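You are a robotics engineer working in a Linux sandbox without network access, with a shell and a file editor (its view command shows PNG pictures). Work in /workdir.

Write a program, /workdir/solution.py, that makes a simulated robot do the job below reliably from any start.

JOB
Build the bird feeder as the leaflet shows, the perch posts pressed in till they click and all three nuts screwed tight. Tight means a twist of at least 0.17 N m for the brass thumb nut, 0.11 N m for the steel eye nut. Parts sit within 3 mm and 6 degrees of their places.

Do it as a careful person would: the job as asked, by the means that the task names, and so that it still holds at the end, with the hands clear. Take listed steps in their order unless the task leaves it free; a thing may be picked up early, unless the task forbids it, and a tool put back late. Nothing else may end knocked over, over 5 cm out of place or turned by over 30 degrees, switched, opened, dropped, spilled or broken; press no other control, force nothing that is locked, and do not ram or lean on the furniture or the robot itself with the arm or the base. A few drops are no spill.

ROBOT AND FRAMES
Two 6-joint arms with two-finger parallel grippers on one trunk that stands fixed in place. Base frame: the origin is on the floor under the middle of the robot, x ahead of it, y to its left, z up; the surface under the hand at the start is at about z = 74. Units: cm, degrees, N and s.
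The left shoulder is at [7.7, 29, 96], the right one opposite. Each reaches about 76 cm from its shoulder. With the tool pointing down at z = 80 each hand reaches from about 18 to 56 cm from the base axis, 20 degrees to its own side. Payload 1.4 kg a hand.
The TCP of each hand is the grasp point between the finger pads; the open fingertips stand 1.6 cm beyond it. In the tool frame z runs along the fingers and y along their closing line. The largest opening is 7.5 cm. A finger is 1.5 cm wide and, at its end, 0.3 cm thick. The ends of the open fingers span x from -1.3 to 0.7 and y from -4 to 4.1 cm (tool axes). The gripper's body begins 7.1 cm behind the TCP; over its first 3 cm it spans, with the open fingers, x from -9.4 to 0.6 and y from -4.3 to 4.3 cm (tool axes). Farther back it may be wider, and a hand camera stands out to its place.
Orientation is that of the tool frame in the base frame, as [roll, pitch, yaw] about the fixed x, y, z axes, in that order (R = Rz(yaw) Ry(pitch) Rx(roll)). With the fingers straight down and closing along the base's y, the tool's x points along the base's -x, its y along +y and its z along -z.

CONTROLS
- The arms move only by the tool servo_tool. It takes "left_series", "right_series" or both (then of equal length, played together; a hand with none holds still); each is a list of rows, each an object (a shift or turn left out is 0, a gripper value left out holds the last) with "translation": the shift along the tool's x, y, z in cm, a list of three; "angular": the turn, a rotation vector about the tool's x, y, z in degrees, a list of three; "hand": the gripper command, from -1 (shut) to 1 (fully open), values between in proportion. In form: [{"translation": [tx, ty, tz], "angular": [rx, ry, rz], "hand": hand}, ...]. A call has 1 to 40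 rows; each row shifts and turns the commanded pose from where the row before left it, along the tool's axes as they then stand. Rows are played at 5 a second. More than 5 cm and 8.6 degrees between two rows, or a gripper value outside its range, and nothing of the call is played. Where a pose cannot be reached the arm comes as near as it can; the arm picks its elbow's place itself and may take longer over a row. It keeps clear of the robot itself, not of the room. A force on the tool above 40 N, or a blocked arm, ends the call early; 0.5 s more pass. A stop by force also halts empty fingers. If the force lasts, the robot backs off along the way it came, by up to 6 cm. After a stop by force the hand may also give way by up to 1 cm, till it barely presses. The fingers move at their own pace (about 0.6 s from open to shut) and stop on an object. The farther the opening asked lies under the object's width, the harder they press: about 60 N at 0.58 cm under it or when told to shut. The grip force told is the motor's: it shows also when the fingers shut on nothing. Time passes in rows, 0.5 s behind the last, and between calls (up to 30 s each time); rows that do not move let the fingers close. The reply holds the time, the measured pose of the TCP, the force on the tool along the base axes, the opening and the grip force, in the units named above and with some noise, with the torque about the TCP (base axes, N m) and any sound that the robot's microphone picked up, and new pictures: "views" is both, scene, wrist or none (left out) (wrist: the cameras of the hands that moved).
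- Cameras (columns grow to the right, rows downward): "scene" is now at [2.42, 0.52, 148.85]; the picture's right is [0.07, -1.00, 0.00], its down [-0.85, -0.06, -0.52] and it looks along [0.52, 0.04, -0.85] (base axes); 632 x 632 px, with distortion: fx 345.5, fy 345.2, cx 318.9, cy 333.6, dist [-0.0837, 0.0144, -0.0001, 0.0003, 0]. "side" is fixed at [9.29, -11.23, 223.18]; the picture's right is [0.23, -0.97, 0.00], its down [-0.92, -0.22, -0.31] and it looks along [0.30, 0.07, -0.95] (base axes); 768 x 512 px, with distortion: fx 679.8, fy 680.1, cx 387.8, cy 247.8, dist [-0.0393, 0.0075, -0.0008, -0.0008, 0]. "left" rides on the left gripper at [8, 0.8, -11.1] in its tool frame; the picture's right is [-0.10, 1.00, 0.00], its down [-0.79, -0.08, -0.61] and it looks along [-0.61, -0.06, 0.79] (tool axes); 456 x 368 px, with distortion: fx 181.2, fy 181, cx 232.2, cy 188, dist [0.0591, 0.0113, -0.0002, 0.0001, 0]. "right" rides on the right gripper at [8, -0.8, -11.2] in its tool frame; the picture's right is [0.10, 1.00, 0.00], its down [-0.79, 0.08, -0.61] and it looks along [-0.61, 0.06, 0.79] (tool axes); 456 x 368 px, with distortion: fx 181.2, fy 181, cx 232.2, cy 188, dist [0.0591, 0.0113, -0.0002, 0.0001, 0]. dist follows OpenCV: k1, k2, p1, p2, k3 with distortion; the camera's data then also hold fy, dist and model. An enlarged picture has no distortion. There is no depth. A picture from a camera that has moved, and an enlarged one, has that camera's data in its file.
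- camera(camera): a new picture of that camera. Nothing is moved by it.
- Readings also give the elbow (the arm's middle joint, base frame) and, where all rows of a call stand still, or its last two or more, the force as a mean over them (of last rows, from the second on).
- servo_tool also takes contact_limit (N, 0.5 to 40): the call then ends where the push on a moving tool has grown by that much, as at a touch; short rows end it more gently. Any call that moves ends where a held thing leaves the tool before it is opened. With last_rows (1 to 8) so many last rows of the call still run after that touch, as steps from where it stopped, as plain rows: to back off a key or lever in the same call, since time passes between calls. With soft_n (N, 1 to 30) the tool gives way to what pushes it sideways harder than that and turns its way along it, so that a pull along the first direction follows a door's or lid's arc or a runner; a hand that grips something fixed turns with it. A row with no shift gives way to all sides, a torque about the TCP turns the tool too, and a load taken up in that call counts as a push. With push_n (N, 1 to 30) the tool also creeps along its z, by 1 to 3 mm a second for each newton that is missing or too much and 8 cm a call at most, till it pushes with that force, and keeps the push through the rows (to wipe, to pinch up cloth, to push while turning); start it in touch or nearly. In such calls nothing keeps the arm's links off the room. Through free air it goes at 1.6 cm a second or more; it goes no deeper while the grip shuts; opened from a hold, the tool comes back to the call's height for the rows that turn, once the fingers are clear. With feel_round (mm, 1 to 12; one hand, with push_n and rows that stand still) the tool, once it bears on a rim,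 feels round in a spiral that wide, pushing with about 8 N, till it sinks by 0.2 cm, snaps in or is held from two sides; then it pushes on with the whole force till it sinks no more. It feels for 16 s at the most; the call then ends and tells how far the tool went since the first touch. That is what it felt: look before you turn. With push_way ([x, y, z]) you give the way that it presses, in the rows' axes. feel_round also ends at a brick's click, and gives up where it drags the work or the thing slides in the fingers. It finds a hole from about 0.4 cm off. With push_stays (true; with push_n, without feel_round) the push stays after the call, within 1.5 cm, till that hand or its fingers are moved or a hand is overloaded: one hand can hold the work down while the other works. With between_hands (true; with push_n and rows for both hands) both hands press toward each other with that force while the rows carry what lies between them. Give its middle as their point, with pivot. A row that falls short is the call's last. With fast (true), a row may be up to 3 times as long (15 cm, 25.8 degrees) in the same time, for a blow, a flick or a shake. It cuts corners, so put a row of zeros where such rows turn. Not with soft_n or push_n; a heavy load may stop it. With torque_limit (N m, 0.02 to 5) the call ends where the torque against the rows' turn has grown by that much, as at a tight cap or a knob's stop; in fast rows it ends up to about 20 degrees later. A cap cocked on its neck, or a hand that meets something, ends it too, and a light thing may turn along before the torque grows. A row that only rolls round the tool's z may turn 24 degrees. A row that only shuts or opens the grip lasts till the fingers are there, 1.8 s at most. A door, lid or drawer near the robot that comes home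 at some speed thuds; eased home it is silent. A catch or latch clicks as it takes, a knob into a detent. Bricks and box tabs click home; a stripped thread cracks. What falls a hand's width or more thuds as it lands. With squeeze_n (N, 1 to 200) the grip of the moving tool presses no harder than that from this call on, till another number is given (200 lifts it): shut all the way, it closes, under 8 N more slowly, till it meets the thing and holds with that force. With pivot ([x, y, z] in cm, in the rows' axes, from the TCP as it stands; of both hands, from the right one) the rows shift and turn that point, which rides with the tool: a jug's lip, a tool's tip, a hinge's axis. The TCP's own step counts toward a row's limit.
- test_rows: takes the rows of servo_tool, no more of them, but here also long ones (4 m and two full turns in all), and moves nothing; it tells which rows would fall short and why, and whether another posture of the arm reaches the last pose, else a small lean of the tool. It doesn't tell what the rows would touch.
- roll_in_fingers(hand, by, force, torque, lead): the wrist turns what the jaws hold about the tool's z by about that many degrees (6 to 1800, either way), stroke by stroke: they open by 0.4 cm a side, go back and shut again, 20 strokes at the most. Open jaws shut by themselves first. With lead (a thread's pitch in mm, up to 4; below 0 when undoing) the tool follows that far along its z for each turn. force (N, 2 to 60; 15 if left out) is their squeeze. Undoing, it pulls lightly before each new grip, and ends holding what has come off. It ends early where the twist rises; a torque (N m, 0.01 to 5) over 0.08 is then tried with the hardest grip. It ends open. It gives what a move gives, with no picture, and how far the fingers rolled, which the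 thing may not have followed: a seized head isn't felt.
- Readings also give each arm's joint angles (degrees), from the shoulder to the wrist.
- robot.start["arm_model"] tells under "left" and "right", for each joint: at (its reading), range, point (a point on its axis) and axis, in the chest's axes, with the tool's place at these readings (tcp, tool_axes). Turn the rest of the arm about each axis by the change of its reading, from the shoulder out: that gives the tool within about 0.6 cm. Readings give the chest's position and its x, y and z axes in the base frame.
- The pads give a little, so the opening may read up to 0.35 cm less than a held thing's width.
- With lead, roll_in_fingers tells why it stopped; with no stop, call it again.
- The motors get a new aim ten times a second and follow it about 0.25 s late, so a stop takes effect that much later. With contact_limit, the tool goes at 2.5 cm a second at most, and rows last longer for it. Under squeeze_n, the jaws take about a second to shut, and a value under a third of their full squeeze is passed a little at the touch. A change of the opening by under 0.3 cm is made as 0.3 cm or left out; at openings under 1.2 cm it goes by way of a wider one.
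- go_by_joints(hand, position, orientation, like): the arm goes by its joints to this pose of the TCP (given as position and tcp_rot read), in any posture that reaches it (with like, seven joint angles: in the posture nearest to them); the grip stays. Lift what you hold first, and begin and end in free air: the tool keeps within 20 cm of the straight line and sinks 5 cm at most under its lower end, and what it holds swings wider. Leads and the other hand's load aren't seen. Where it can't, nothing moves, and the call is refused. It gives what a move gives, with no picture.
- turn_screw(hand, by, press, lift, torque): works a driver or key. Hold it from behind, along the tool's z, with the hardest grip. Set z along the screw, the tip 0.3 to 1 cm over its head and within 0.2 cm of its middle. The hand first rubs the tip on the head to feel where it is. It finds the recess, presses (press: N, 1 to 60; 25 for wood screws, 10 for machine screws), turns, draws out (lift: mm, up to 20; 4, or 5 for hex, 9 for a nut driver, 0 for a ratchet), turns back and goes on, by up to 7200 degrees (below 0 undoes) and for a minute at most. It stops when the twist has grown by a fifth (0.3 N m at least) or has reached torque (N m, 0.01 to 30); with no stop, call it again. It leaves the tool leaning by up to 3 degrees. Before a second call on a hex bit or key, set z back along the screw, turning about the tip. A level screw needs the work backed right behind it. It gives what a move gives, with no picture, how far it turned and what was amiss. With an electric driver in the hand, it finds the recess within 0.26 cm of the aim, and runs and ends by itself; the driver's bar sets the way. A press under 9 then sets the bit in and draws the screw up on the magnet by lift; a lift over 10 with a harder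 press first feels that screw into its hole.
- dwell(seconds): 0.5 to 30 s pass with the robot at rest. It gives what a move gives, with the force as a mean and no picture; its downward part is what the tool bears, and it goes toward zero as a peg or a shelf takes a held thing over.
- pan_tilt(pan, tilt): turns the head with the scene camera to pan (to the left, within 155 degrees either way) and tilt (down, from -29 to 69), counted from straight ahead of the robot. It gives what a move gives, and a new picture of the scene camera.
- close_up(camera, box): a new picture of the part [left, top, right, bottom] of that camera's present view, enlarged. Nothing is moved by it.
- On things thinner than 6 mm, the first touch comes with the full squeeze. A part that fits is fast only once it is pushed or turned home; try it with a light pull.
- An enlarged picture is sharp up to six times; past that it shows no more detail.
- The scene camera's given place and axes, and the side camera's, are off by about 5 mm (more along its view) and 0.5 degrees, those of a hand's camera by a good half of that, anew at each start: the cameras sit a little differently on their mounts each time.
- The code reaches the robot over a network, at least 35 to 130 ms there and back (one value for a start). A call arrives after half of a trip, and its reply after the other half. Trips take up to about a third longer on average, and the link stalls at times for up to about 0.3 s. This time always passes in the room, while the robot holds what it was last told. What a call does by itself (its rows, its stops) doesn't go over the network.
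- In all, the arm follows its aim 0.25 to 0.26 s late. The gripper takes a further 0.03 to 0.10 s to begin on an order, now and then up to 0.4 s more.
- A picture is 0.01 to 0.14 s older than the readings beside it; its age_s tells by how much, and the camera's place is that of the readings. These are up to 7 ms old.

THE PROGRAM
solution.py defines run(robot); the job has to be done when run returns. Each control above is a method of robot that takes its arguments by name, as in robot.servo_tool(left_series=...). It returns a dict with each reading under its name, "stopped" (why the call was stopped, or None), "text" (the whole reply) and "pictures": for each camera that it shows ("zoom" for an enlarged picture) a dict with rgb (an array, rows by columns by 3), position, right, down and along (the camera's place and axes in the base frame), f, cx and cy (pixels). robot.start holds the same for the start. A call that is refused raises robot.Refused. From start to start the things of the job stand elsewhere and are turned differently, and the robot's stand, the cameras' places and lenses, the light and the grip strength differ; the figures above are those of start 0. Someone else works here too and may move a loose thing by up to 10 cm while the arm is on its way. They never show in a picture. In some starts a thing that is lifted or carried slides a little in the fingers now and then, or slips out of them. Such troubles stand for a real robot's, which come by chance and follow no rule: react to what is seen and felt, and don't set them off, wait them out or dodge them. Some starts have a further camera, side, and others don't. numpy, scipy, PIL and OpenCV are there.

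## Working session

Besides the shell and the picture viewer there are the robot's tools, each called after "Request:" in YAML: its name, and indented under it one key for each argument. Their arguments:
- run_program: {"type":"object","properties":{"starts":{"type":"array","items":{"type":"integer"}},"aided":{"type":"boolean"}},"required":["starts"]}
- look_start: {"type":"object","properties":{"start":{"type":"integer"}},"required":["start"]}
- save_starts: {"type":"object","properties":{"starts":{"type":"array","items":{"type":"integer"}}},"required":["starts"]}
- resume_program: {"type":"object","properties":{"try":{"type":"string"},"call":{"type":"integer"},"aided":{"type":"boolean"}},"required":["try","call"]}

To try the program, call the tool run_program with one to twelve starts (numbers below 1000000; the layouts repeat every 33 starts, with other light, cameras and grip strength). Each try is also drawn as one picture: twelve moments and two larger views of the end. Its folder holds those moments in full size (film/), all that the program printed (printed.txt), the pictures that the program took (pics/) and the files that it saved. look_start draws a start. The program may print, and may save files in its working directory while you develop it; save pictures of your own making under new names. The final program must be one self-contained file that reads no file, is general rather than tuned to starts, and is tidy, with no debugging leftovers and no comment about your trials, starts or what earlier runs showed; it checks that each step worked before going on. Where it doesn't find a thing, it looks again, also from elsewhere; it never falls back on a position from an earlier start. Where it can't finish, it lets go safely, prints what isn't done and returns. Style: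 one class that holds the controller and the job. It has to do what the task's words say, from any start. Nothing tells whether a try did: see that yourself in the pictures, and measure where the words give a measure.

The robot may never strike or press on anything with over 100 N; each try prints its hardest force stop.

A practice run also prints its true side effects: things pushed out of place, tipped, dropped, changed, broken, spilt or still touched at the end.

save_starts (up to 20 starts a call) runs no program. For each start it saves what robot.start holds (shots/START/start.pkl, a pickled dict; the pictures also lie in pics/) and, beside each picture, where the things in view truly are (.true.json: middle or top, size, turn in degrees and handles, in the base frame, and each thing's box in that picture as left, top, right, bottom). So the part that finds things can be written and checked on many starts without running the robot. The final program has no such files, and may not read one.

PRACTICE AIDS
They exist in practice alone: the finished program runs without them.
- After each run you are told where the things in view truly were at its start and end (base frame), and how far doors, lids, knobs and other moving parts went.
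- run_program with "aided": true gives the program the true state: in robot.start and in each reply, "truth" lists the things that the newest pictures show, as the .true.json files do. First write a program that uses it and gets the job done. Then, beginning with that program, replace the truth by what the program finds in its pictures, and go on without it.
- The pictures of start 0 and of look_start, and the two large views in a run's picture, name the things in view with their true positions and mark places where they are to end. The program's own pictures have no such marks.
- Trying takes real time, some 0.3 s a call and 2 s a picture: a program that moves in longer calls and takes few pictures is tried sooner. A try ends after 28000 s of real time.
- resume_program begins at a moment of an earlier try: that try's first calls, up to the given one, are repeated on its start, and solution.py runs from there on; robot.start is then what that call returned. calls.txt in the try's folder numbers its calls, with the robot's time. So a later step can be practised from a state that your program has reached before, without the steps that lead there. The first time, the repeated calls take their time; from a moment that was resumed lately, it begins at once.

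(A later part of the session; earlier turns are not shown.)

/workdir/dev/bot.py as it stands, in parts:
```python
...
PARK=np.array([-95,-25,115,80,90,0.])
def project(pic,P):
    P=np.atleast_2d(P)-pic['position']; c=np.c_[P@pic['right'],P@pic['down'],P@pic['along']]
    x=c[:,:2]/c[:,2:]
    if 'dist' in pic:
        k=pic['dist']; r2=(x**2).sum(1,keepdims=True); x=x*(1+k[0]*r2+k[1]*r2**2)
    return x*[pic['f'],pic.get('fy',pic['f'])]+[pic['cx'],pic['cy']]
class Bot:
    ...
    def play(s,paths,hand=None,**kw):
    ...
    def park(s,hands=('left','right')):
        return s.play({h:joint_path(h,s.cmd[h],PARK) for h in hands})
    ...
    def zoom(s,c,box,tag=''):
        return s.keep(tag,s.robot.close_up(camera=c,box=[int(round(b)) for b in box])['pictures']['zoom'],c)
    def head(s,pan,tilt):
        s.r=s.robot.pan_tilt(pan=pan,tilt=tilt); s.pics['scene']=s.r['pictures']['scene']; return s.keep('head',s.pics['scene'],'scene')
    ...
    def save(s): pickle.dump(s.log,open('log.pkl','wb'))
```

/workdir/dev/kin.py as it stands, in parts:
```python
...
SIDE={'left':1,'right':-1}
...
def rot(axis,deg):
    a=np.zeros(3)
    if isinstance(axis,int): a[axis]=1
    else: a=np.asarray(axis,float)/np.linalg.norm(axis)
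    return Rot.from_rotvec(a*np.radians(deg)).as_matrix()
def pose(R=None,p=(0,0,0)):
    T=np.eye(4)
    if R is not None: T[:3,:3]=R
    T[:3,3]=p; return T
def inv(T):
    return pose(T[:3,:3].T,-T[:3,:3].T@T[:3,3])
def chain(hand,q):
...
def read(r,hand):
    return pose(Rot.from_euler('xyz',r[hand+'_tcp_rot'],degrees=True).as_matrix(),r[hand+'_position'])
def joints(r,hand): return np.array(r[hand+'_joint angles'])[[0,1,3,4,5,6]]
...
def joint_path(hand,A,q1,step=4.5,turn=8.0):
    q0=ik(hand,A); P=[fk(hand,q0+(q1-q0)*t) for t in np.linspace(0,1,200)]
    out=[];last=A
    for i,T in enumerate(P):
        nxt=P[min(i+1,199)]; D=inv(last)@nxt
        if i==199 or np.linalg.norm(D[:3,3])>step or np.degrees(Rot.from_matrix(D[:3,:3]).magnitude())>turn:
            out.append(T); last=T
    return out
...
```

View /workdir/tmp/a.png

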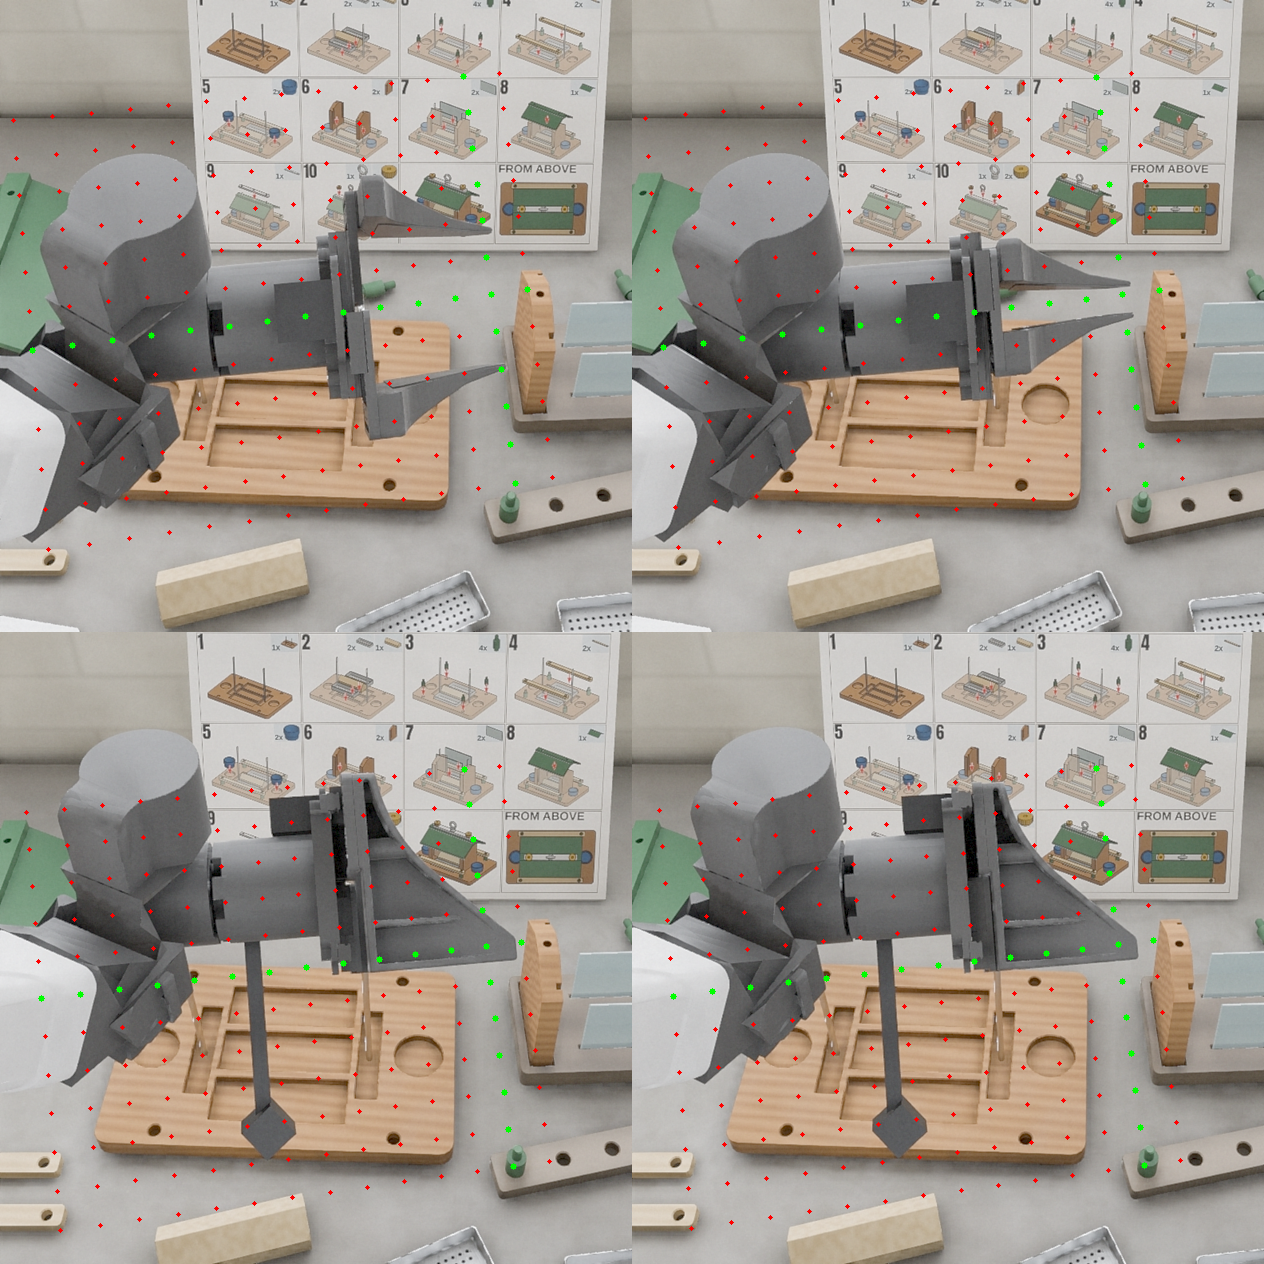

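```bash
cd /workdir
cat > solution.py <<'E'
import sys; sys.path.insert(0,'/workdir/dev')
from bot import *
def run(robot):
    sys.stdout=open('out.txt','w')
    b=Bot(robot); b.park(); tr=robot.start['truth']
    p=b.head(0,58)
    fl=[t for t in tr if t['name']=='feeder floor'][0]; c=np.array(fl['centre']); c[2]=76
    pickle.dump(tr,open('truth.pkl','wb'))
    uv=project(p,c)[0]; b.zoom('scene',[*(uv-75),*(uv+75)],'floor')
    rng=np.random.default_rng(1)
    for h in SIDE:
        qs=[]
        while len(qs)<22:
            q=rng.uniform([-10,-20,40,-30,40,-115],[75,70,140,86,140,115]); F=chain(h,q); T=F[-1]
            cam=(T@[8,0,-11.1,1])[:3]; d=T[:3,:3].T@(c-cam); dist=np.linalg.norm(d); d/=dist
            low=min((T@[*v,1])[2] for v in ([0,0,2],[10,0,-12],[-9.4,5,-7],[-9.4,-5,-7],[0,5,1],[0,-5,1]))
            ang=np.degrees(np.arctan2(-d[0],d[2]))
            if low>94 and 19<dist<42 and 0<ang<25 and abs(d[1])<0.35 and T[2,2]<-0.5 and T[0,3]<62 and T[0,3]>22: qs.append(q)
        cur=PARK; 
        while qs:
            k=int(np.argmin([np.abs(q-cur).max() for q in qs])); cur=qs.pop(k)
            path=joint_path(h,b.cmd[h],cur)
            low=min((T@[*v,1])[2] for T in path for v in ([0,0,2],[10,0,-12],[-9.4,5,-7],[-9.4,-5,-7]))
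            if low<93: continue
            b.play({h:path})
            T=read(b.r,h); P0=robot.start['pictures'][h]; T0=read(robot.start,h); D=T@inv(T0)
            pic=dict(P0,position=(D@[*P0['position'],1])[:3],**{k:D[:3,:3]@P0[k] for k in('right','down','along')})
            uv=project(pic,c)[0]; s=min(200,181*21/np.linalg.norm(c-pic['position']))
            b.zoom(h,[max(0,uv[0]-s),max(0,uv[1]-s*.8),min(456,uv[0]+s),min(368,uv[1]+s*.8)],'cal')
        b.park([h])
    b.save()
E
```

```text
(no output)
```

Request:
run_program:
  starts: [1,3,4,10]
  aided: true

```text
start 1: the program ran to its end; ended at 95 s after 93 calls; force stops 0; side effects: none; picture: runs/007_start1/film.png
truly, at the start (base frame, cm): feeder floor middle [37.6, 0.6, 82.5], turned -91.0 degrees; seed wedge middle [17.8, 12.9, 75.8], turned -93.0 degrees; steel seed pan middle [22.5, -10.3, 74.9], turned -100.0 degrees; blue water cup middle [30.8, -48.1, 75.5], turned 59.0 degrees; perch rail middle [29.7, 31.5, 74.5], turned -92.0 degrees; hopper end middle [47.1, -22.7, 80.8], turned -89.0 degrees; clear hopper pane middle [44.4, -33.3, 78.4], turned -89.0 degrees; steel seed pan middle [24.1, -24.0, 74.9], turned -71.0 degrees; blue water cup middle [27.8, -39.6, 75.5], turned 51.0 degrees; perch rail middle [38.3, 34.6, 74.5], turned -98.0 degrees; hopper end middle [47.4, -43.9, 80.8], turned 91.0 degrees; clear hopper pane middle [50.0, -33.3, 78.4], turned -89.0 degrees; green feeder roof middle [60.7, 27.7, 76.7], turned 68.0 degrees; hanger bar middle [24.1, 23.0, 74.8], turned -96.0 degrees; green perch post middle [56.0, -6.4, 74.8], turned 33.0 degrees; green perch post middle [19.1, -47.4, 74.8], turned 57.0 degrees
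truly, at the end (base frame, cm): feeder floor middle [37.6, 0.6, 82.5], turned -91.0 degrees; seed wedge middle [17.8, 12.9, 75.8], turned -93.0 degrees; steel seed pan middle [22.5, -10.3, 74.9], turned -100.0 degrees; blue water cup middle [30.8, -48.1, 75.5], turned 59.0 degrees; perch rail middle [29.7, 31.5, 74.5], turned -92.0 degrees; hopper end middle [47.1, -22.7, 80.8], turned -89.0 degrees; clear hopper pane middle [44.4, -33.3, 78.4], turned -89.0 degrees; steel seed pan middle [24.1, -24.0, 74.9], turned -71.0 degrees; blue water cup middle [27.8, -39.6, 75.5], turned 51.0 degrees; perch rail middle [38.3, 34.6, 74.5], turned -98.0 degrees; hopper end middle [47.4, -43.9, 80.8], turned 91.0 degrees; clear hopper pane middle [50.0, -33.3, 78.4], turned -89.0 degrees; green feeder roof middle [60.7, 27.7, 76.7], turned 68.0 degrees; hanger bar middle [24.1, 23.0, 74.8], turned -96.0 degrees; green perch post middle [56.0, -6.4, 74.8], turned 33.0 degrees; green perch post middle [19.1, -47.4, 74.8], turned 57.0 degrees

start 3: the program ran to its end; ended at 91 s after 91 calls; force stops 0; side effects: none; picture: runs/007_start3/film.png
truly, at the start (base frame, cm): feeder floor middle [38.0, -2.0, 82.5], turned -90.0 degrees; seed wedge middle [22.9, 6.6, 75.8], turned -92.0 degrees; steel seed pan middle [20.8, -8.9, 74.9], turned -94.0 degrees; blue water cup middle [33.8, -44.0, 75.5], turned 1.0 degrees; perch rail middle [31.6, 34.5, 74.5], turned -90.0 degrees; hopper end middle [47.7, -23.2, 80.8], turned -90.0 degrees; clear hopper pane middle [44.9, -33.8, 78.4], turned -90.0 degrees; steel seed pan middle [20.4, -22.9, 74.9], turned -81.0 degrees; blue water cup middle [21.2, -36.3, 75.5], turned 123.0 degrees; perch rail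 middle [19.9, 28.1, 74.5], turned 89.0 degrees; hopper end middle [47.7, -44.4, 80.8], turned 90.0 degrees; clear hopper pane middle [50.5, -33.8, 78.4], turned -90.0 degrees; green feeder roof middle [44.7, 28.3, 76.7], turned -110.0 degrees; hanger bar middle [24.3, 32.7, 74.8], turned -94.0 degrees; green perch post middle [54.8, -12.0, 74.8], turned -178.0 degrees; green perch post middle [68.3, -26.3, 74.8], turned -52.0 degrees
truly, at the end (base frame, cm): feeder floor middle [38.0, -2.0, 82.5], turned -90.0 degrees; seed wedge middle [22.9, 6.6, 75.8], turned -92.0 degrees; steel seed pan middle [20.8, -8.9, 74.9], turned -94.0 degrees; blue water cup middle [33.8, -44.0, 75.5], turned 1.0 degrees; perch rail middle [31.6, 34.5, 74.5], turned -90.0 degrees; hopper end middle [47.7, -23.2, 80.8], turned -90.0 degrees; clear hopper pane middle [44.9, -33.8, 78.4], turned -90.0 degrees; steel seed pan middle [20.4, -22.9, 74.9], turned -81.0 degrees; blue water cup middle [21.2, -36.3, 75.5], turned 123.0 degrees; perch rail middle [19.9, 28.1, 74.5], turned 89.0 degrees; hopper end middle [47.7, -44.4, 80.8], turned 90.0 degrees; clear hopper pane middle [50.5, -33.8, 78.4], turned -90.0 degrees; green feeder roof middle [44.7, 28.3, 76.7], turned -110.0 degrees; hanger bar middle [24.3, 32.7, 74.8], turned -94.0 degrees; green perch post middle [54.8, -12.0, 74.8], turned -178.0 degrees; green perch post middle [68.3, -26.3, 74.8], turned -52.0 degrees

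start 4: the program ran to its end; ended at 100 s after 93 calls; force stops 0; side effects: none; picture: runs/007_start4/film.png
truly, at the start (base frame, cm): feeder floor middle [48.5, 5.5, 82.5], turned -90.0 degrees; seed wedge middle [32.7, 12.3, 75.8], turned -112.0 degrees; steel seed pan middle [33.1, -6.2, 74.9], turned -102.0 degrees; blue water cup middle [42.5, -37.5, 75.5], turned 143.0 degrees; perch rail middle [38.4, 35.1, 74.5], turned -82.0 degrees; hopper end middle [56.9, -15.9, 80.8], turned -88.0 degrees; clear hopper pane middle [54.4, -26.6, 78.4], turned -88.0 degrees; steel seed pan middle [33.8, -21.1, 74.9], turned -87.0 degrees; blue water cup middle [32.8, -32.0, 75.5], turned -36.0 degrees; perch rail middle [45.4, 33.7, 74.5], turned -91.0 degrees; hopper end middle [57.6, -37.1, 80.8], turned 92.0 degrees; clear hopper pane middle [60.0, -26.4, 78.4], turned -88.0 degrees; green feeder roof middle [60.0, 38.3, 76.7], turned 94.0 degrees; hanger bar middle [31.7, 35.4, 74.8], turned -87.0 degrees; green perch post middle [66.2, 5.4, 74.8], turned -134.0 degrees; green perch post middle [35.9, -41.9, 74.8], turned 98.0 degrees
truly, at the end (base frame, cm): feeder floor middle [48.5, 5.5, 82.5], turned -90.0 degrees; seed wedge middle [32.7, 12.3, 75.8], turned -112.0 degrees; steel seed pan middle [33.1, -6.2, 74.9], turned -102.0 degrees; blue water cup middle [42.5, -37.5, 75.5], turned 143.0 degrees; perch rail middle [38.4, 35.1, 74.5], turned -82.0 degrees; hopper end middle [56.9, -15.9, 80.8], turned -88.0 degrees; clear hopper pane middle [54.4, -26.6, 78.4], turned -88.0 degrees; steel seed pan middle [33.8, -21.1, 74.9], turned -87.0 degrees; blue water cup middle [32.8, -32.0, 75.5], turned -36.0 degrees; perch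 rail middle [45.4, 33.7, 74.5], turned -91.0 degrees; hopper end middle [57.6, -37.1, 80.8], turned 92.0 degrees; clear hopper pane middle [60.0, -26.4, 78.4], turned -88.0 degrees; green feeder roof middle [60.0, 38.3, 76.7], turned 94.0 degrees; hanger bar middle [31.7, 35.4, 74.8], turned -87.0 degrees; green perch post middle [66.2, 5.4, 74.8], turned -134.0 degrees; green perch post middle [35.9, -41.9, 74.8], turned 98.0 degrees

start 10: the program ran to its end; ended at 93 s after 93 calls; force stops 0; side effects: none; picture: runs/007_start10/film.png
truly, at the start (base frame, cm): feeder floor middle [42.4, 1.5, 82.5], turned -94.0 degrees; seed wedge middle [25.8, 10.8, 75.8], turned 83.0 degrees; steel seed pan middle [23.5, -3.4, 74.9], turned -100.0 degrees; blue water cup middle [37.9, -51.8, 75.5], turned 124.0 degrees; perch rail middle [30.2, 39.1, 74.5], turned -89.0 degrees; hopper end middle [47.6, -17.9, 80.8], turned -93.0 degrees; clear hopper pane middle [44.2, -28.3, 78.4], turned -93.0 degrees; steel seed pan middle [27.2, -19.1, 74.9], turned -82.0 degrees; blue water cup middle [28.6, -33.0, 75.5], turned -75.0 degrees; perch rail middle [34.0, 35.3, 74.5], turned -89.0 degrees; hopper end middle [46.3, -39.1, 80.8], turned 87.0 degrees; clear hopper pane middle [49.7, -28.7, 78.4], turned -93.0 degrees; green feeder roof middle [49.6, 40.3, 76.7], turned 160.0 degrees; hanger bar middle [24.0, 34.8, 74.8], turned -97.0 degrees; green perch post middle [36.4, -36.3, 74.8], turned 90.0 degrees; green perch post middle [20.1, -34.7, 74.8], turned -177.0 degrees
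truly, at the end (base frame, cm): feeder floor middle [42.4, 1.5, 82.5], turned -94.0 degrees; seed wedge middle [25.8, 10.8, 75.8], turned 83.0 degrees; steel seed pan middle [23.5, -3.4, 74.9], turned -100.0 degrees; blue water cup middle [37.9, -51.8, 75.5], turned 124.0 degrees; perch rail middle [30.2, 39.1, 74.5], turned -89.0 degrees; hopper end middle [47.6, -17.9, 80.8], turned -93.0 degrees; clear hopper pane middle [44.2, -28.3, 78.4], turned -93.0 degrees; steel seed pan middle [27.2, -19.1, 74.9], turned -82.0 degrees; blue water cup middle [28.6, -33.0, 75.5], turned -75.0 degrees; perch rail middle [34.0, 35.3, 74.5], turned -89.0 degrees; hopper end middle [46.3, -39.1, 80.8], turned 87.0 degrees; clear hopper pane middle [49.7, -28.7, 78.4], turned -93.0 degrees; green feeder roof middle [49.6, 40.3, 76.7], turned 160.0 degrees; hanger bar middle [24.0, 34.8, 74.8], turned -97.0 degrees; green perch post middle [36.4, -36.3, 74.8], turned 90.0 degrees; green perch post middle [20.1, -34.7, 74.8], turned -177.0 degrees
```

```bash
cd /workdir; cat runs/007*/out.txt; cat > tmp/t.py <<'E'
import sys,pickle; sys.path.insert(0,'dev')
from bot import *
L=pickle.load(open('runs/007_start3/log.pkl','rb'))
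p=L[1]['pic']
S=40
u,v=np.meshgrid(np.arange(-17*S,17*S)/S,np.arange(-11.5*S,11.5*S)/S)
P=np.stack([38-v,-2-u,np.full_like(u,76)],-1).reshape(-1,3)
uv=project(p,P).astype(np.float32).reshape(*u.shape,2)
im=cv2.remap(p['rgb'],uv[...,0],uv[...,1],cv2.INTER_CUBIC)
for a in range(-17,17):
    for b in range(-11,12): cv2.circle(im,(int((a+17)*S),int((b+11.5)*S)),2 if a and b else 3,(0,0,255) if a%5 or b%5 else (0,255,0),-1)
ims=[cv2.resize(e['pic']['rgb'],(340,278)) for e in L[2:46:6]]
M=np.vstack([im,np.hstack(ims[:4]),np.hstack(ims[4:8])])
cv2.imwrite('tmp/a.png',M[...,::-1])
E
python3 tmp/t.py
```

```text
(no output)
```

View /workdir/tmp/a.png

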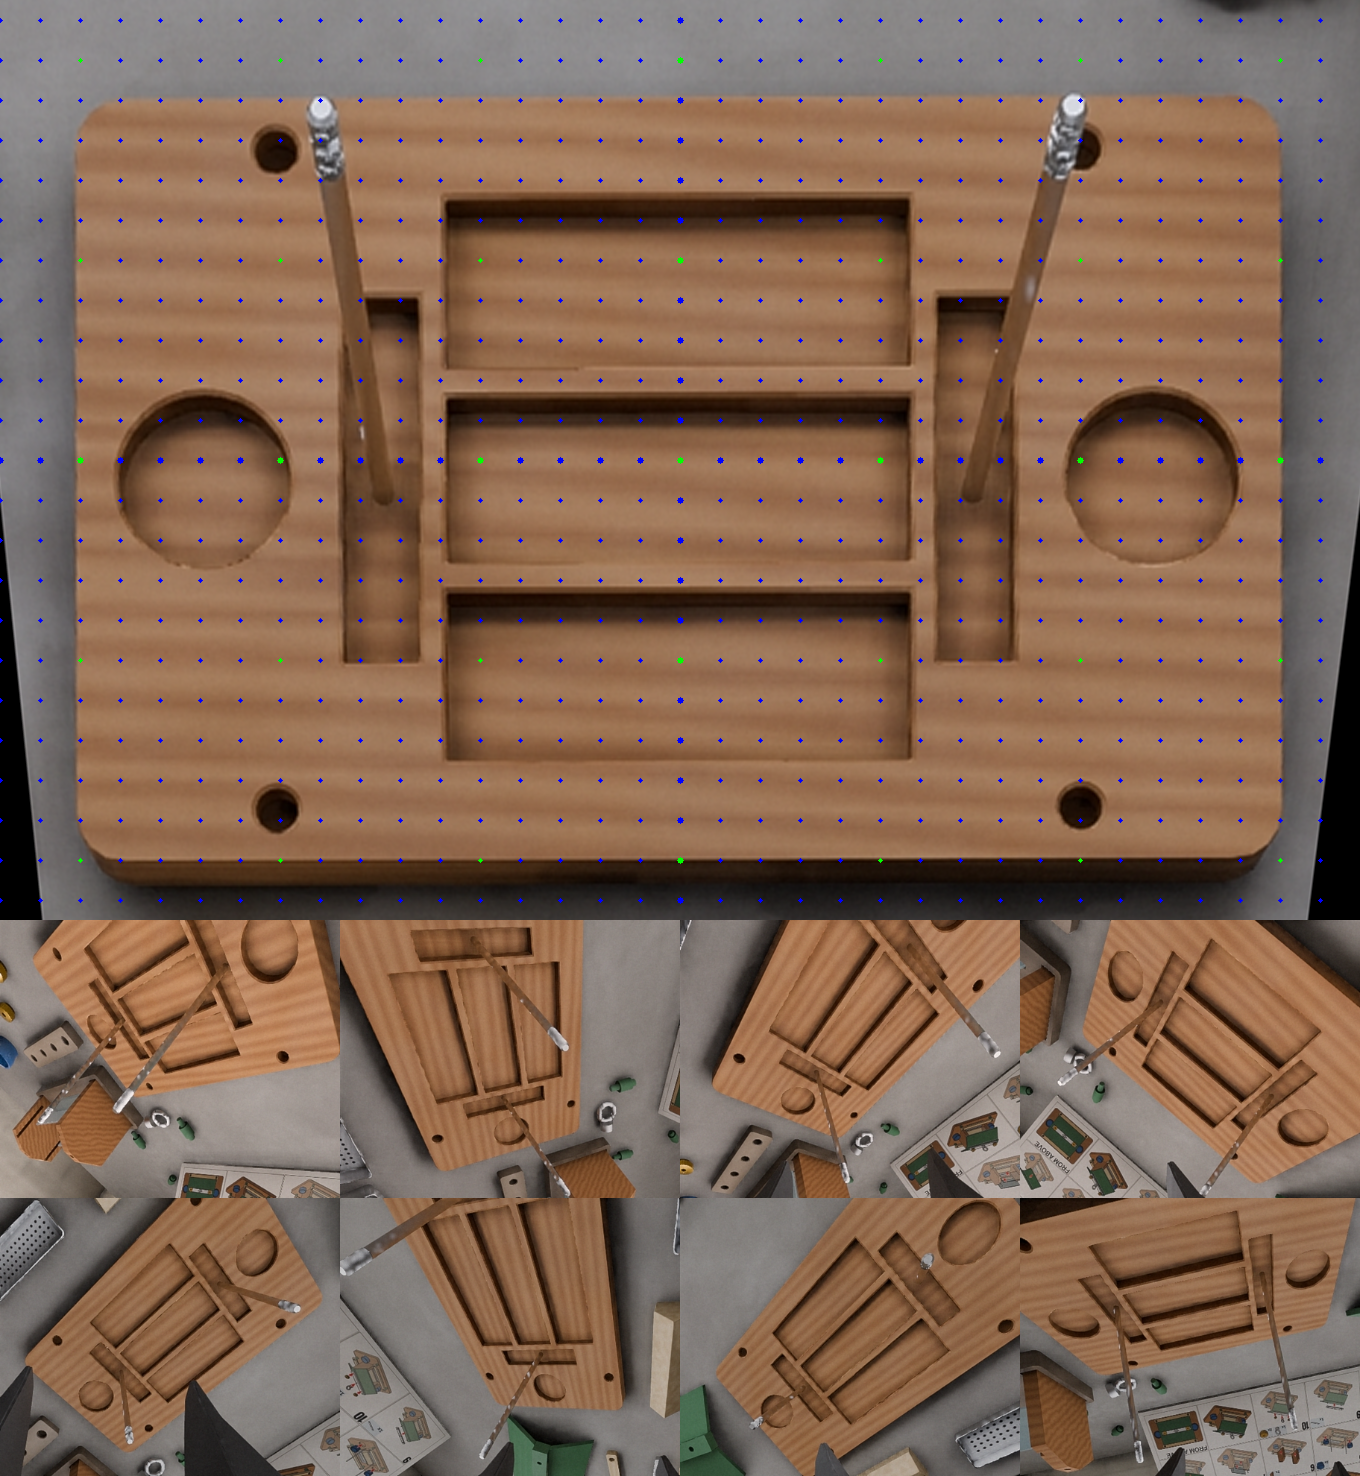

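```bash
cd /workdir; cat > dev/vis.py <<'E'
import numpy as np, cv2
from scipy.spatial import ConvexHull
from scipy.spatial.transform import Rotation as Rot
from kin import pose, inv, rot
def apply(T,P): return np.asarray(P,float)@T[:3,:3].T+T[:3,3]
def unit(v):
    v=np.asarray(v,float); return v/(np.linalg.norm(v,axis=-1,keepdims=True)+1e-12)
def step(d): return pose(Rot.from_rotvec(d[3:]).as_matrix(),d[:3])
def delta(A,B):
    D=inv(A)@B; return np.r_[D[:3,3],Rot.from_matrix(D[:3,:3]).as_rotvec()]
def ring(r,c=(0,0),n=24):
    a=np.arange(n)*2*np.pi/n; return np.c_[np.cos(a),np.sin(a)]*r+c
def rect(a,b,r=0,c=(0,0)):
    out=[]
    for k,(sx,sy) in enumerate(((1,1),(-1,1),(-1,-1),(1,-1))):
        for t in np.radians(90*k+np.linspace(0,90,4 if r else 1)):
            out.append([sx*(a-r)+r*np.cos(t),sy*(b-r)+r*np.sin(t)])
    return np.array(out)+c
NP=14
def planes(V):
    H=ConvexHull(V); E=H.equations; out=[]
    area=np.linalg.norm(np.cross(V[H.simplices[:,1]]-V[H.simplices[:,0]],V[H.simplices[:,2]]-V[H.simplices[:,0]]),axis=1)
    for e in E[np.argsort(-area)]:
        if not any(e[:3]@o[:3]>0.97 for o in out): out.append(np.r_[e[:3],-(V@e[:3]).max()])
    return np.array((out+[out[0]]*NP)[:NP])
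def shape(gap): return dict(gap=gap,E=[],S=[],V=[])
def add_line(m,a,b,n1,n2,r=0,tag=0):
    a=np.asarray(a,float); b=np.asarray(b,float); L=np.linalg.norm(b-a); n=max(1,int(round(L/m['gap'])))
    for t in (np.arange(n)+.5)/n: m['E'].append(np.r_[a+(b-a)*t,(b-a)/L,n1,n2,r,tag])
def add_loop(m,poly,z,up,T=np.eye(4),hole=False,tag=0):
    R=T[:3,:3]
    for a,b in zip(poly,np.roll(poly,-1,0)):
        n=unit([b[1]-a[1],a[0]-b[0],0])*(-1 if hole else 1)
        add_line(m,apply(T,[*a,z]),apply(T,[*b,z]),R@[0,0,up],R@n,0,tag)
def add_solid(m,V):
    V=np.asarray(V,float); m['S'].append(planes(V)); m['V'].append(V)
def add_prism(m,poly,z0,z1,T=np.eye(4),solid=True,ends=(1,1),tag=0):
    poly=np.asarray(poly,float); R=T[:3,:3]
    if ends[0]: add_loop(m,poly,z0,-1,T,tag=tag)
    if ends[1]: add_loop(m,poly,z1,1,T,tag=tag)
    d=np.roll(poly,-1,0)-poly; n=unit(np.c_[d[:,1],-d[:,0],0*d[:,0]])
    for k,p in enumerate(poly):
        if n[k]@n[k-1]<0.85: add_line(m,apply(T,[*p,z0]),apply(T,[*p,z1]),R@n[k-1],R@n[k],0,tag)
    if solid: add_solid(m,apply(T,[[*p,z] for p in poly for z in(z0,z1)]))
def add_cyl(m,r,z0,z1,c=(0,0),ends=(1,1),solid=True,tag=0):
    add_prism(m,ring(r,c),z0,z1,solid=False,ends=ends,tag=tag)
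    if solid: add_solid(m,[[*p,z] for p in ring(r,c,12) for z in(z0,z1)])
    for s in(1,-1): add_line(m,[*c,z0],[*c,z1],[0,0,0],[0,0,0],s*r,tag)
def finish(m):
    m['E']=np.array(m['E']); m['S']=np.array(m['S']); return m
def move_planes(T,S,grow=0):
    n=S[...,:3]@T[:3,:3].T; return np.concatenate([n,(S[...,3]-n@T[:3,3]-grow)[...,None]],-1)
def hidden(P,S):
    """points and solids in the camera frame"""
    if not len(S): return np.zeros(len(P),bool)
    den=np.einsum('nk,spk->nsp',P.astype(np.float32),S[...,:3].astype(np.float32)); den[np.abs(den)<1e-6]=1e-6
    t=-S[None,...,3].astype(np.float32)/den
    tin=np.where(den<0,t,-np.inf).max(2); tout=np.where(den>0,t,np.inf).min(2)
    return ((tin<tout)&(tin<1)&(tout>0)).any(1)
def cam_pose(p):
    R=np.c_[p['right'],p['down'],p['along']]; u,_,v=np.linalg.svd(R); return pose(u@v,p['position'])
def pix(p,P): return P[...,:2]/np.maximum(P[...,2:],0.5)*p['f']+[p['cx'],p['cy']]
def samples(p,m,T,occ=(),margin=3):
    """visible edge samples of m at camera-frame pose T: model points, pixel normals (outward for outlines), outline flag"""
    E=m['E']; o=inv(T)[:3,3]; d=unit(E[:,:3]-o); side=unit(np.cross(E[:,3:6],d))
    P=E[:,:3]+side*E[:,12:13]; f1=-(E[:,6:9]*d).sum(1); f2=-(E[:,9:12]*d).sum(1); tube=E[:,12]!=0
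    out=np.where(tube,np.sign(E[:,12]),np.sign(((E[:,6:9]+E[:,9:12])*side).sum(1)))
    C=apply(T,P); uv=pix(p,C); h,w=p['rgb'].shape[:2]
    ok=(tube|(np.maximum(f1,f2)>0.08))&(C[:,2]>2)&(uv>margin).all(1)&(uv<[w-margin,h-margin]).all(1)&(np.abs((E[:,3:6]*d).sum(1))<0.97)
    S=np.concatenate([move_planes(T,m['S'],-m.get('shrink',0.06)),*occ])
    i=np.flatnonzero(ok); i=i[~hidden(C[i],S)]
    t=unit(pix(p,C[i]+E[i,3:6]@T[:3,:3].T*0.01)-uv[i]); n=np.c_[-t[:,1],t[:,0]]
    s=pix(p,C[i]+(side[i]*out[i,None])@T[:3,:3].T*0.01)-uv[i]; n*=np.sign((n*s).sum(1))[:,None]
    return P[i],n,(tube|(np.minimum(f1,f2)<0))[i],i
def jac(p,T,P):
    C=apply(T,P); z=C[:,2]; A=np.zeros((len(P),2,3)); A[:,0,0]=A[:,1,1]=p['f']/z; A[:,:,2]=-p['f']*C[:,:2]/z[:,None]**2
    A=A@T[:3,:3]; return np.concatenate([A,np.cross(P[:,None,:],A)],2)
def prep(p):
    if 'lab' not in p:
        g=np.log(cv2.GaussianBlur(p['rgb'].astype(np.float32),(0,0),0.7)+25)
        p['lab']=np.dstack([g.mean(2),1.5*(g[...,0]-g[...,2]),2*(g[...,1]-(g[...,0]+g[...,2])/2)])
    return p['lab']
def edge_maps(p,shrink):
    key=('maps',shrink)
    if key not in p:
        L=prep(p)
        if shrink>1: L=cv2.resize(L,None,fx=1/shrink,fy=1/shrink,interpolation=cv2.INTER_AREA)
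        gx=cv2.Sobel(L,cv2.CV_32F,1,0)/4; gy=cv2.Sobel(L,cv2.CV_32F,0,1)/4
        a=(gx*gx-gy*gy).sum(2); b=2*(gx*gy).sum(2); M=[]
        for t in np.arange(8)*np.pi/4:
            e=np.maximum(a*np.float32(np.cos(t))+b*np.float32(np.sin(t)),0); e=e/(e+0.02)
            M.append(cv2.GaussianBlur(e,(0,0),0.8))
        p[key]=np.array(M)
    return p[key]
def search(p,m,T,cov,occ,rng):
    """annealed random search of the pose within cov"""
    P,n,_,_=samples(p,m,T,occ)
    if len(P)<8: return [T]
    k=rng.permutation(len(P))[:160]; P,n=P[k],n[k]
    J=jac(p,T,P).astype(np.float32); uv=pix(p,apply(T,P)).astype(np.float32); b=np.round(np.arctan2(n[:,1],n[:,0])/(np.pi/8)).astype(int)%8
    H=np.einsum('nai,naj->ij',J,J)/len(P); spread=np.sqrt(np.trace(H@cov)); info=np.linalg.inv(cov)
    if spread<2: return [T]
    D=np.zeros((1,6)); C=cov*1.5
    for lvl in [l for l in (8,4,2) if l<max(spread/3,2.1)]:
        M=edge_maps(p,lvl); h,w=M.shape[1:]
        for rep in range(2):
            D=np.vstack([D,np.repeat(D,900//len(D),0)+rng.multivariate_normal(np.zeros(6),C,900//len(D)*len(D),check_valid='ignore')])
            q=((uv.ravel()+D.astype(np.float32)@J.reshape(-1,6).T).reshape(len(D),-1,2)+0.5)/lvl
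            x=np.clip(q[...,0],0,w-1).astype(np.int32); y=np.clip(q[...,1],0,h-1).astype(np.int32)
            s=M[b,y,x].mean(1)-0.004*((D@info)*D).sum(1)
            D=D[np.argsort(-s)[:30]]
            C=np.linalg.inv(info+H/(lvl*(1.0 if rep==0 else 0.6))**2)
    out=[]
    for d in D:
        if all(np.sqrt((d-e)@H@(d-e))>4 for e in out): out.append(d)
    return [T@step(d) for d in out[:3]]
def profiles(p,uv,n,R):
    s=np.arange(-R-1,R+2,dtype=np.float32); t=np.c_[-n[:,1],n[:,0]]; v=0
    for k in(-1.5,0,1.5):
        q=((uv+t*k)[:,None]+n[:,None]*s[:,None]).astype(np.float32)
        v=v+cv2.remap(prep(p),q[...,0],q[...,1],cv2.INTER_LINEAR,borderMode=cv2.BORDER_REPLICATE)/3
    return v[:,2:]-v[:,:-2]
def peaks(p,uv,n,R):
    g=np.linalg.norm(profiles(p,uv,n,R+1),axis=2); a,b,c=g[:,:-2],g[:,1:-1],g[:,2:]
    top=(b>=a)&(b>c); off=np.arange(-R,R+1)+np.where(top,0.5*(a-c)/np.minimum(a-2*b+c,-1e-6),0)
    return off,np.where(top,b*b/(b*b+0.012),0)
def refine(p,m,T,T0,cov,occ,sig=(4,2,1)):
    info=np.linalg.inv(cov); score=0; H=info; N=0
    for sg in sig:
        P,n,_,_=samples(p,m,T,occ); N=len(P)
        if N<8: return T,cov,0,N
        uv=pix(p,apply(T,P)); J=np.einsum('na,nai->ni',n,jac(p,T,P)); off,g=peaks(p,uv,n,int(3*sg+1))
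        d=np.zeros(6); e=delta(T0,T); k=min(1,40/N)/(0.5*sg)**2
        for it in range(6):
            w=g*np.exp(-0.5*((off-(J@d)[:,None])/sg)**2); W=w.sum(1); y=(w*off).sum(1)/(W+1e-9); wt=k*W/(W+0.25)
            H=(J.T*wt)@J+info; d=np.linalg.solve(H,J.T@(wt*y)-info@e)
        T=T@step(d); score=w.max(1).mean()
    return T,np.linalg.inv(H),score,N
def fit(p,m,T0,cov,occ=(),rng=np.random.default_rng(0)):
    res=[refine(p,m,T,T0,cov,occ) for T in search(p,m,T0,cov,occ,rng)]
    return max(res,key=lambda r:r[2])
def cam_cov(T,pos,ang):
    """covariance, in the thing's frame, from an unsure camera"""
    A=adjoint(inv(T)); return A@np.diag([pos**2]*3+[np.radians(ang)**2]*3)@A.T
def adjoint(T):
    R=T[:3,:3]; return np.block([[R,np.cross(T[:3,3],R.T).T],[np.zeros((3,3)),R]])
def draw(p,m,T,occ=(),im=None,k=2,col=(0,255,0)):
    if im is None: im=cv2.resize(p['rgb'],None,fx=k,fy=k,interpolation=cv2.INTER_CUBIC)
    P,n,_,_=samples(p,m,T,occ)
    for u in pix(p,apply(T,P)): cv2.circle(im,tuple(((u+.5)*k*16-8).astype(int)),16,col,-1,cv2.LINE_AA,4)
    return im
E
cat > dev/models0.py <<'E'
from vis import *
def floor(H=2.0,hu=10,hv=8.2,hr=0.52,pu=5.8,pv=4.9,pw=2.08,ww=2.05,eu=7.4,ew=0.96,ev=4.56,cu=11.8,cr=2.15,ch=0.1,a=15,b=9.5,rt=16.9,rr=0.3):
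    m=shape(0.5); m['shrink']=0.15
    add_prism(m,rect(a,b,1.2),0,H)
    z=H-ch
    add_loop(m,rect(pu,ww),z,1,hole=True)
    for s in(1,-1):
        add_loop(m,rect(pu,pw,0,(0,s*pv)),z,1,hole=True)
        add_loop(m,rect(ew,ev,0,(s*eu,0)),z,1,hole=True)
        add_loop(m,ring(cr,(s*cu,0)),z,1,hole=True)
        for t in(1,-1): add_loop(m,ring(hr,(s*hu,t*hv),12),z,1,hole=True)
        add_cyl(m,rr,rt-1.8,rt,(s*eu,0),ends=(0,0),solid=False)
        add_solid(m,[[*p,zz] for p in ring(0.5,(s*eu,0),6) for zz in(1,rt-1.9)])
    return finish(m)
def gripper_solids(w=7.5):
    S=[]
    for s in(1,-1):
        y=w/2
        S.append(planes(np.array([[x,s*(y+t),z] for x,z,T in((0.7,1.7,.3),(-0.9,1.7,.3),(0.7,-6.3,2.7),(-6.5,-4.5,1.8),(-7,-6.3,2.7)) for t in(0,T)])))
    S.append(planes(np.array([[x,y,z] for x in(-9.4,0.7) for y in(-max(4.4,w/2+2.7),max(4.4,w/2+2.7)) for z in(-6.1,-8.8)])))
    return np.array(S)
E
cat > tmp/cal.py <<'E'
import sys,pickle,time; sys.path.insert(0,'dev')
from kin import *; from models0 import *
np.set_printoptions(precision=2,suppress=True,linewidth=160)
m=floor(); out=[]; ims=[]
for s in (1,3,4,10):
    L=pickle.load(open(f'runs/007_start{s}/log.pkl','rb')); fl=pickle.load(open(f'runs/007_start{s}/truth.pkl','rb'))[0]
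    F=pose(rot(2,fl['yaw']),[*fl['centre'][:2],74])
    for e in L[1:]:
        p=e['pic']; C=cam_pose(p); T0=inv(C)@F; t0=time.time()
        if e['cam']=='scene': occ=(); cov=cam_cov(T0,.6,.6)
        else:
            tool=read(e['r'],e['cam']); occ=[move_planes(inv(C)@tool,gripper_solids(),0.3)]; cov=cam_cov(T0,1.0,3)
        T,cv,sc,N=fit(p,m,T0,cov,occ); Ct=F@inv(T); dt=time.time()-t0
        d=delta(C,Ct)
        if e['cam']!='scene':
            tt=Ct@inv(C)@tool; d=np.r_[tt[:3,3]-tool[:3,3],Rot.from_matrix(tt[:3,:3]@tool[:3,:3].T).as_rotvec()]
        if s==3: print(s,e['cam'],'%.2f %d %.2fs'%(sc,N,dt),d[:3],np.degrees(d[3:]),joints(e['r'],e['cam']) if e['cam']!='scene' else '')
        out.append(dict(s=s,cam=e['cam'],T=T,cov=cv,sc=sc,C=C,F=F,r=e['r'],pic={k:v for k,v in p.items() if k in('rgb','f','cx','cy')},occ=occ))
        if s==3 and len(ims)<5 and e['cam']!='scene': ims.append(draw(p,m,T,occ))
pickle.dump(out,open('tmp/cal.pkl','wb'))
print(np.sort([o['sc'] for o in out])[:20])
cv2.imwrite('tmp/a.png',np.hstack(ims[:2])[...,::-1])
E
python3 tmp/cal.py
```

```text
3 scene 0.75 626 0.04s [ 0.13 -0.11  0.58] [ 0.15 -0.03  0.15] 
3 left 0.79 455 0.03s [-0.41 -0.06  0.29] [ 0.76 -5.03 -1.55] [  2.6  11.2  99.4  54.5  44.  -11.6]
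3 left 0.79 385 0.02s [-0.54  0.06  0.55] [ 1.17 -5.11 -0.87] [  2.8 -15.9 131.2  27.6  43.3  16.8]
3 left 0.79 572 0.03s [-0.58 -0.5   0.67] [-0.32 -4.13 -1.79] [ 28.6 -12.6 113.4  51.5  75.1  43.6]
3 left 0.81 413 0.03s [-0.55 -0.49  0.87] [-0.13 -3.5  -1.83] [ 33.3 -15.3 120.   38.8  91.6  24.2]
3 left 0.77 515 0.03s [-0.49 -0.7   0.84] [-0.52 -3.46 -1.83] [ 38.8  -7.7 106.   50.7  85.4   5.9]
3 left 0.76 505 0.03s [-0.58 -0.89  0.91] [-0.79 -3.07 -1.78] [ 46.6  -6.3 115.2  38.   94.2 -18.1]
3 left 0.79 449 0.03s [-0.7  -0.85  0.89] [-0.69 -3.01 -1.84] [ 46.6  -5.8 102.   47.  101.  -35.6]
3 left 0.78 465 0.03s [-1.08 -1.22  0.33] [-1.41 -1.63 -2.14] [ 67.9  20.2  79.   65.6 113.4 -48.3]
3 left 0.81 481 0.03s [-0.38 -0.58  0.96] [-0.43 -4.05 -1.63] [ 30.5  -5.4 116.7  37.   70.6 -68.3]
3 left 0.81 535 0.03s [-0.17 -0.17  0.54] [ 0.39 -4.78 -1.65] [   4.3   17.1   92.2   67.9   43.5 -111.8]
3 left 0.81 526 0.03s [-1.02 -1.14  1.  ] [-1.21 -2.63 -2.19] [  55.4   -9.2  110.6   50.4   94.8 -113.5]
3 left 0.80 486 0.03s [-1.06 -1.36  0.53] [-1.03 -1.64 -2.16] [ 63.9  35.6  53.   75.1 109.7 -96.4]
3 left 0.79 487 0.03s [-0.75 -1.08  0.45] [-1.03 -2.01 -2.45] [ 56.2  21.9  81.5  58.5 106.2  10.7]
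3 left 0.75 563 0.03s [-0.84 -1.09  0.42] [-1.2  -2.05 -2.45] [ 54.6   7.3  96.2  63.5 107.3  31.7]
3 left 0.73 514 0.03s [-0.21 -0.3   0.11] [-0.74 -3.44 -2.18] [19.4 25.4 75.8 78.7 72.1 67.3]
3 left 0.81 485 0.03s [-0.81 -0.81  0.42] [-0.73 -3.82 -2.23] [34.5 19.8 69.8 75.3 79.  90.6]
3 left 0.78 533 0.03s [-0.68 -0.74  0.45] [-0.9  -3.55 -2.35] [ 32.   -3.4 104.9  71.1  82.9  89.1]
3 left 0.80 465 0.03s [-0.79 -0.18  0.33] [ 0.31 -5.07 -1.38] [ 12.    4.1 118.9  34.8  50.9  76.5]
3 left 0.75 478 0.03s [-0.96 -0.73  0.88] [-0.42 -3.31 -1.7 ] [ 46.1  -6.4 117.   29.7  94.8  78.3]
3 left 0.76 449 0.03s [-1.43 -0.84  0.7 ] [-0.62 -2.05 -1.56] [ 73.5 -12.6 125.3  29.2 131.3  84.5]
3 left 0.70 430 0.03s [-0.23 -0.08 -0.06] [ 0.01 -3.87 -2.01] [10.8 30.  73.7 70.3 62.6 39.4]
3 left 0.76 419 0.03s [-0.4  -0.22  0.02] [-0.54 -4.77 -1.44] [18.4 31.6 65.9 70.5 47.3 12.3]
3 right 0.82 469 0.03s [-0.16  0.31  0.39] [-0.47 -2.42  2.04] [-4.2 33.7 68.7 85.7 58.2 75.7]
3 right 0.77 455 0.03s [-0.34  0.35  0.23] [-1.31 -1.49  2.19] [28.9 22.  71.7 67.  83.5 94.6]
3 right 0.79 508 0.03s [-0.11  0.27  0.14] [-0.64 -1.7   2.19] [31.7 19.6 80.2 82.2 78.4 82.6]
3 right 0.76 545 0.03s [-0.37  0.16  0.24] [-0.98 -1.9   1.95] [  9.6  -1.2 107.3  59.1  68.3  52.3]
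3 right 0.80 514 0.03s [-0.19 -0.    0.21] [-0.26 -2.33  1.89] [14.7 28.9 77.4 76.  58.7 29.9]
3 right 0.79 572 0.03s [-0.31  0.14  0.17] [-1.11 -1.29  2.35] [42.8 12.  87.8 69.9 91.  20.4]
3 right 0.77 535 0.03s [-0.34  0.04  0.15] [-1.57 -1.56  2.01] [45.  -3.  99.4 56.  94.  16.5]
3 right 0.76 501 0.03s [-0.31 -0.1   0.01] [-1.51 -1.82  2.11] [ 53.6  -5.  107.3  49.3  93.8   3.7]
3 right 0.79 433 0.04s [-0.17 -0.22  0.02] [-1.39 -1.85  2.08] [ 60.7   1.5 106.6  47.8  95.4 -14.4]
3 right 0.80 441 0.02s [-0.31 -0.14  0.09] [-2.05 -1.41  1.97] [ 62.8   6.3 101.2  45.8 117.   -7.6]
3 right 0.78 519 0.03s [-0.33  0.1   0.12] [-1.49 -1.33  2.29] [ 54.5  16.2  76.6  69.9 103.1  -1.4]
3 right 0.76 559 0.03s [-0.36  0.01  0.01] [-1.58 -1.43  2.23] [ 58.7   5.6  91.1  64.  104.8  26.2]
3 right 0.79 543 0.03s [-0.13 -0.06  0.34] [-0.76 -1.6   2.08] [25.  17.6 81.7 74.5 75.1 -8.3]
3 right 0.78 482 0.03s [-0.3   0.13  0.17] [-2.15 -1.03  1.86] [ 67.5   9.3  91.8  64.1 126.  -45.5]
3 right 0.77 461 0.03s [-0.14 -0.08  0.24] [-1.6  -1.36  2.01] [ 55.7  18.5  79.   60.6 104.  -69.9]
3 right 0.79 497 0.03s [0.01 0.16 0.25] [-0.73 -1.14  2.41] [ 45.7  18.8  77.7  82.3  89.3 -82.7]
3 right 0.79 421 0.03s [-0.14  0.15  0.19] [-1.16 -1.76  2.31] [ 39.6  29.7  56.5  77.7  78.8 -64.7]
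3 right 0.83 433 0.03s [0.07 0.02 0.1 ] [-0.53 -1.97  2.1 ] [ 27.6  28.6  60.7  84.6  60.9 -98.7]
3 right 0.79 500 0.03s [-0.05 -0.08  0.18] [-1.27 -1.75  2.11] [ 45.9 -19.1 120.2  55.5  86.8 -63.3]
3 right 0.77 503 0.03s [-0.34  0.22  0.11] [-1.78 -1.06  1.93] [ 53.3   5.1  96.3  61.7 112.7  70.8]
3 right 0.79 485 0.03s [-0.49  0.14 -0.14] [-2.41 -1.55  1.82] [ 70.2   1.1 111.5  42.  129.4  77.6]
[0.68 0.69 0.7  0.7  0.71 0.71 0.71 0.71 0.71 0.71 0.71 0.71 0.71 0.72 0.72 0.72 0.73 0.73 0.73 0.73]
```

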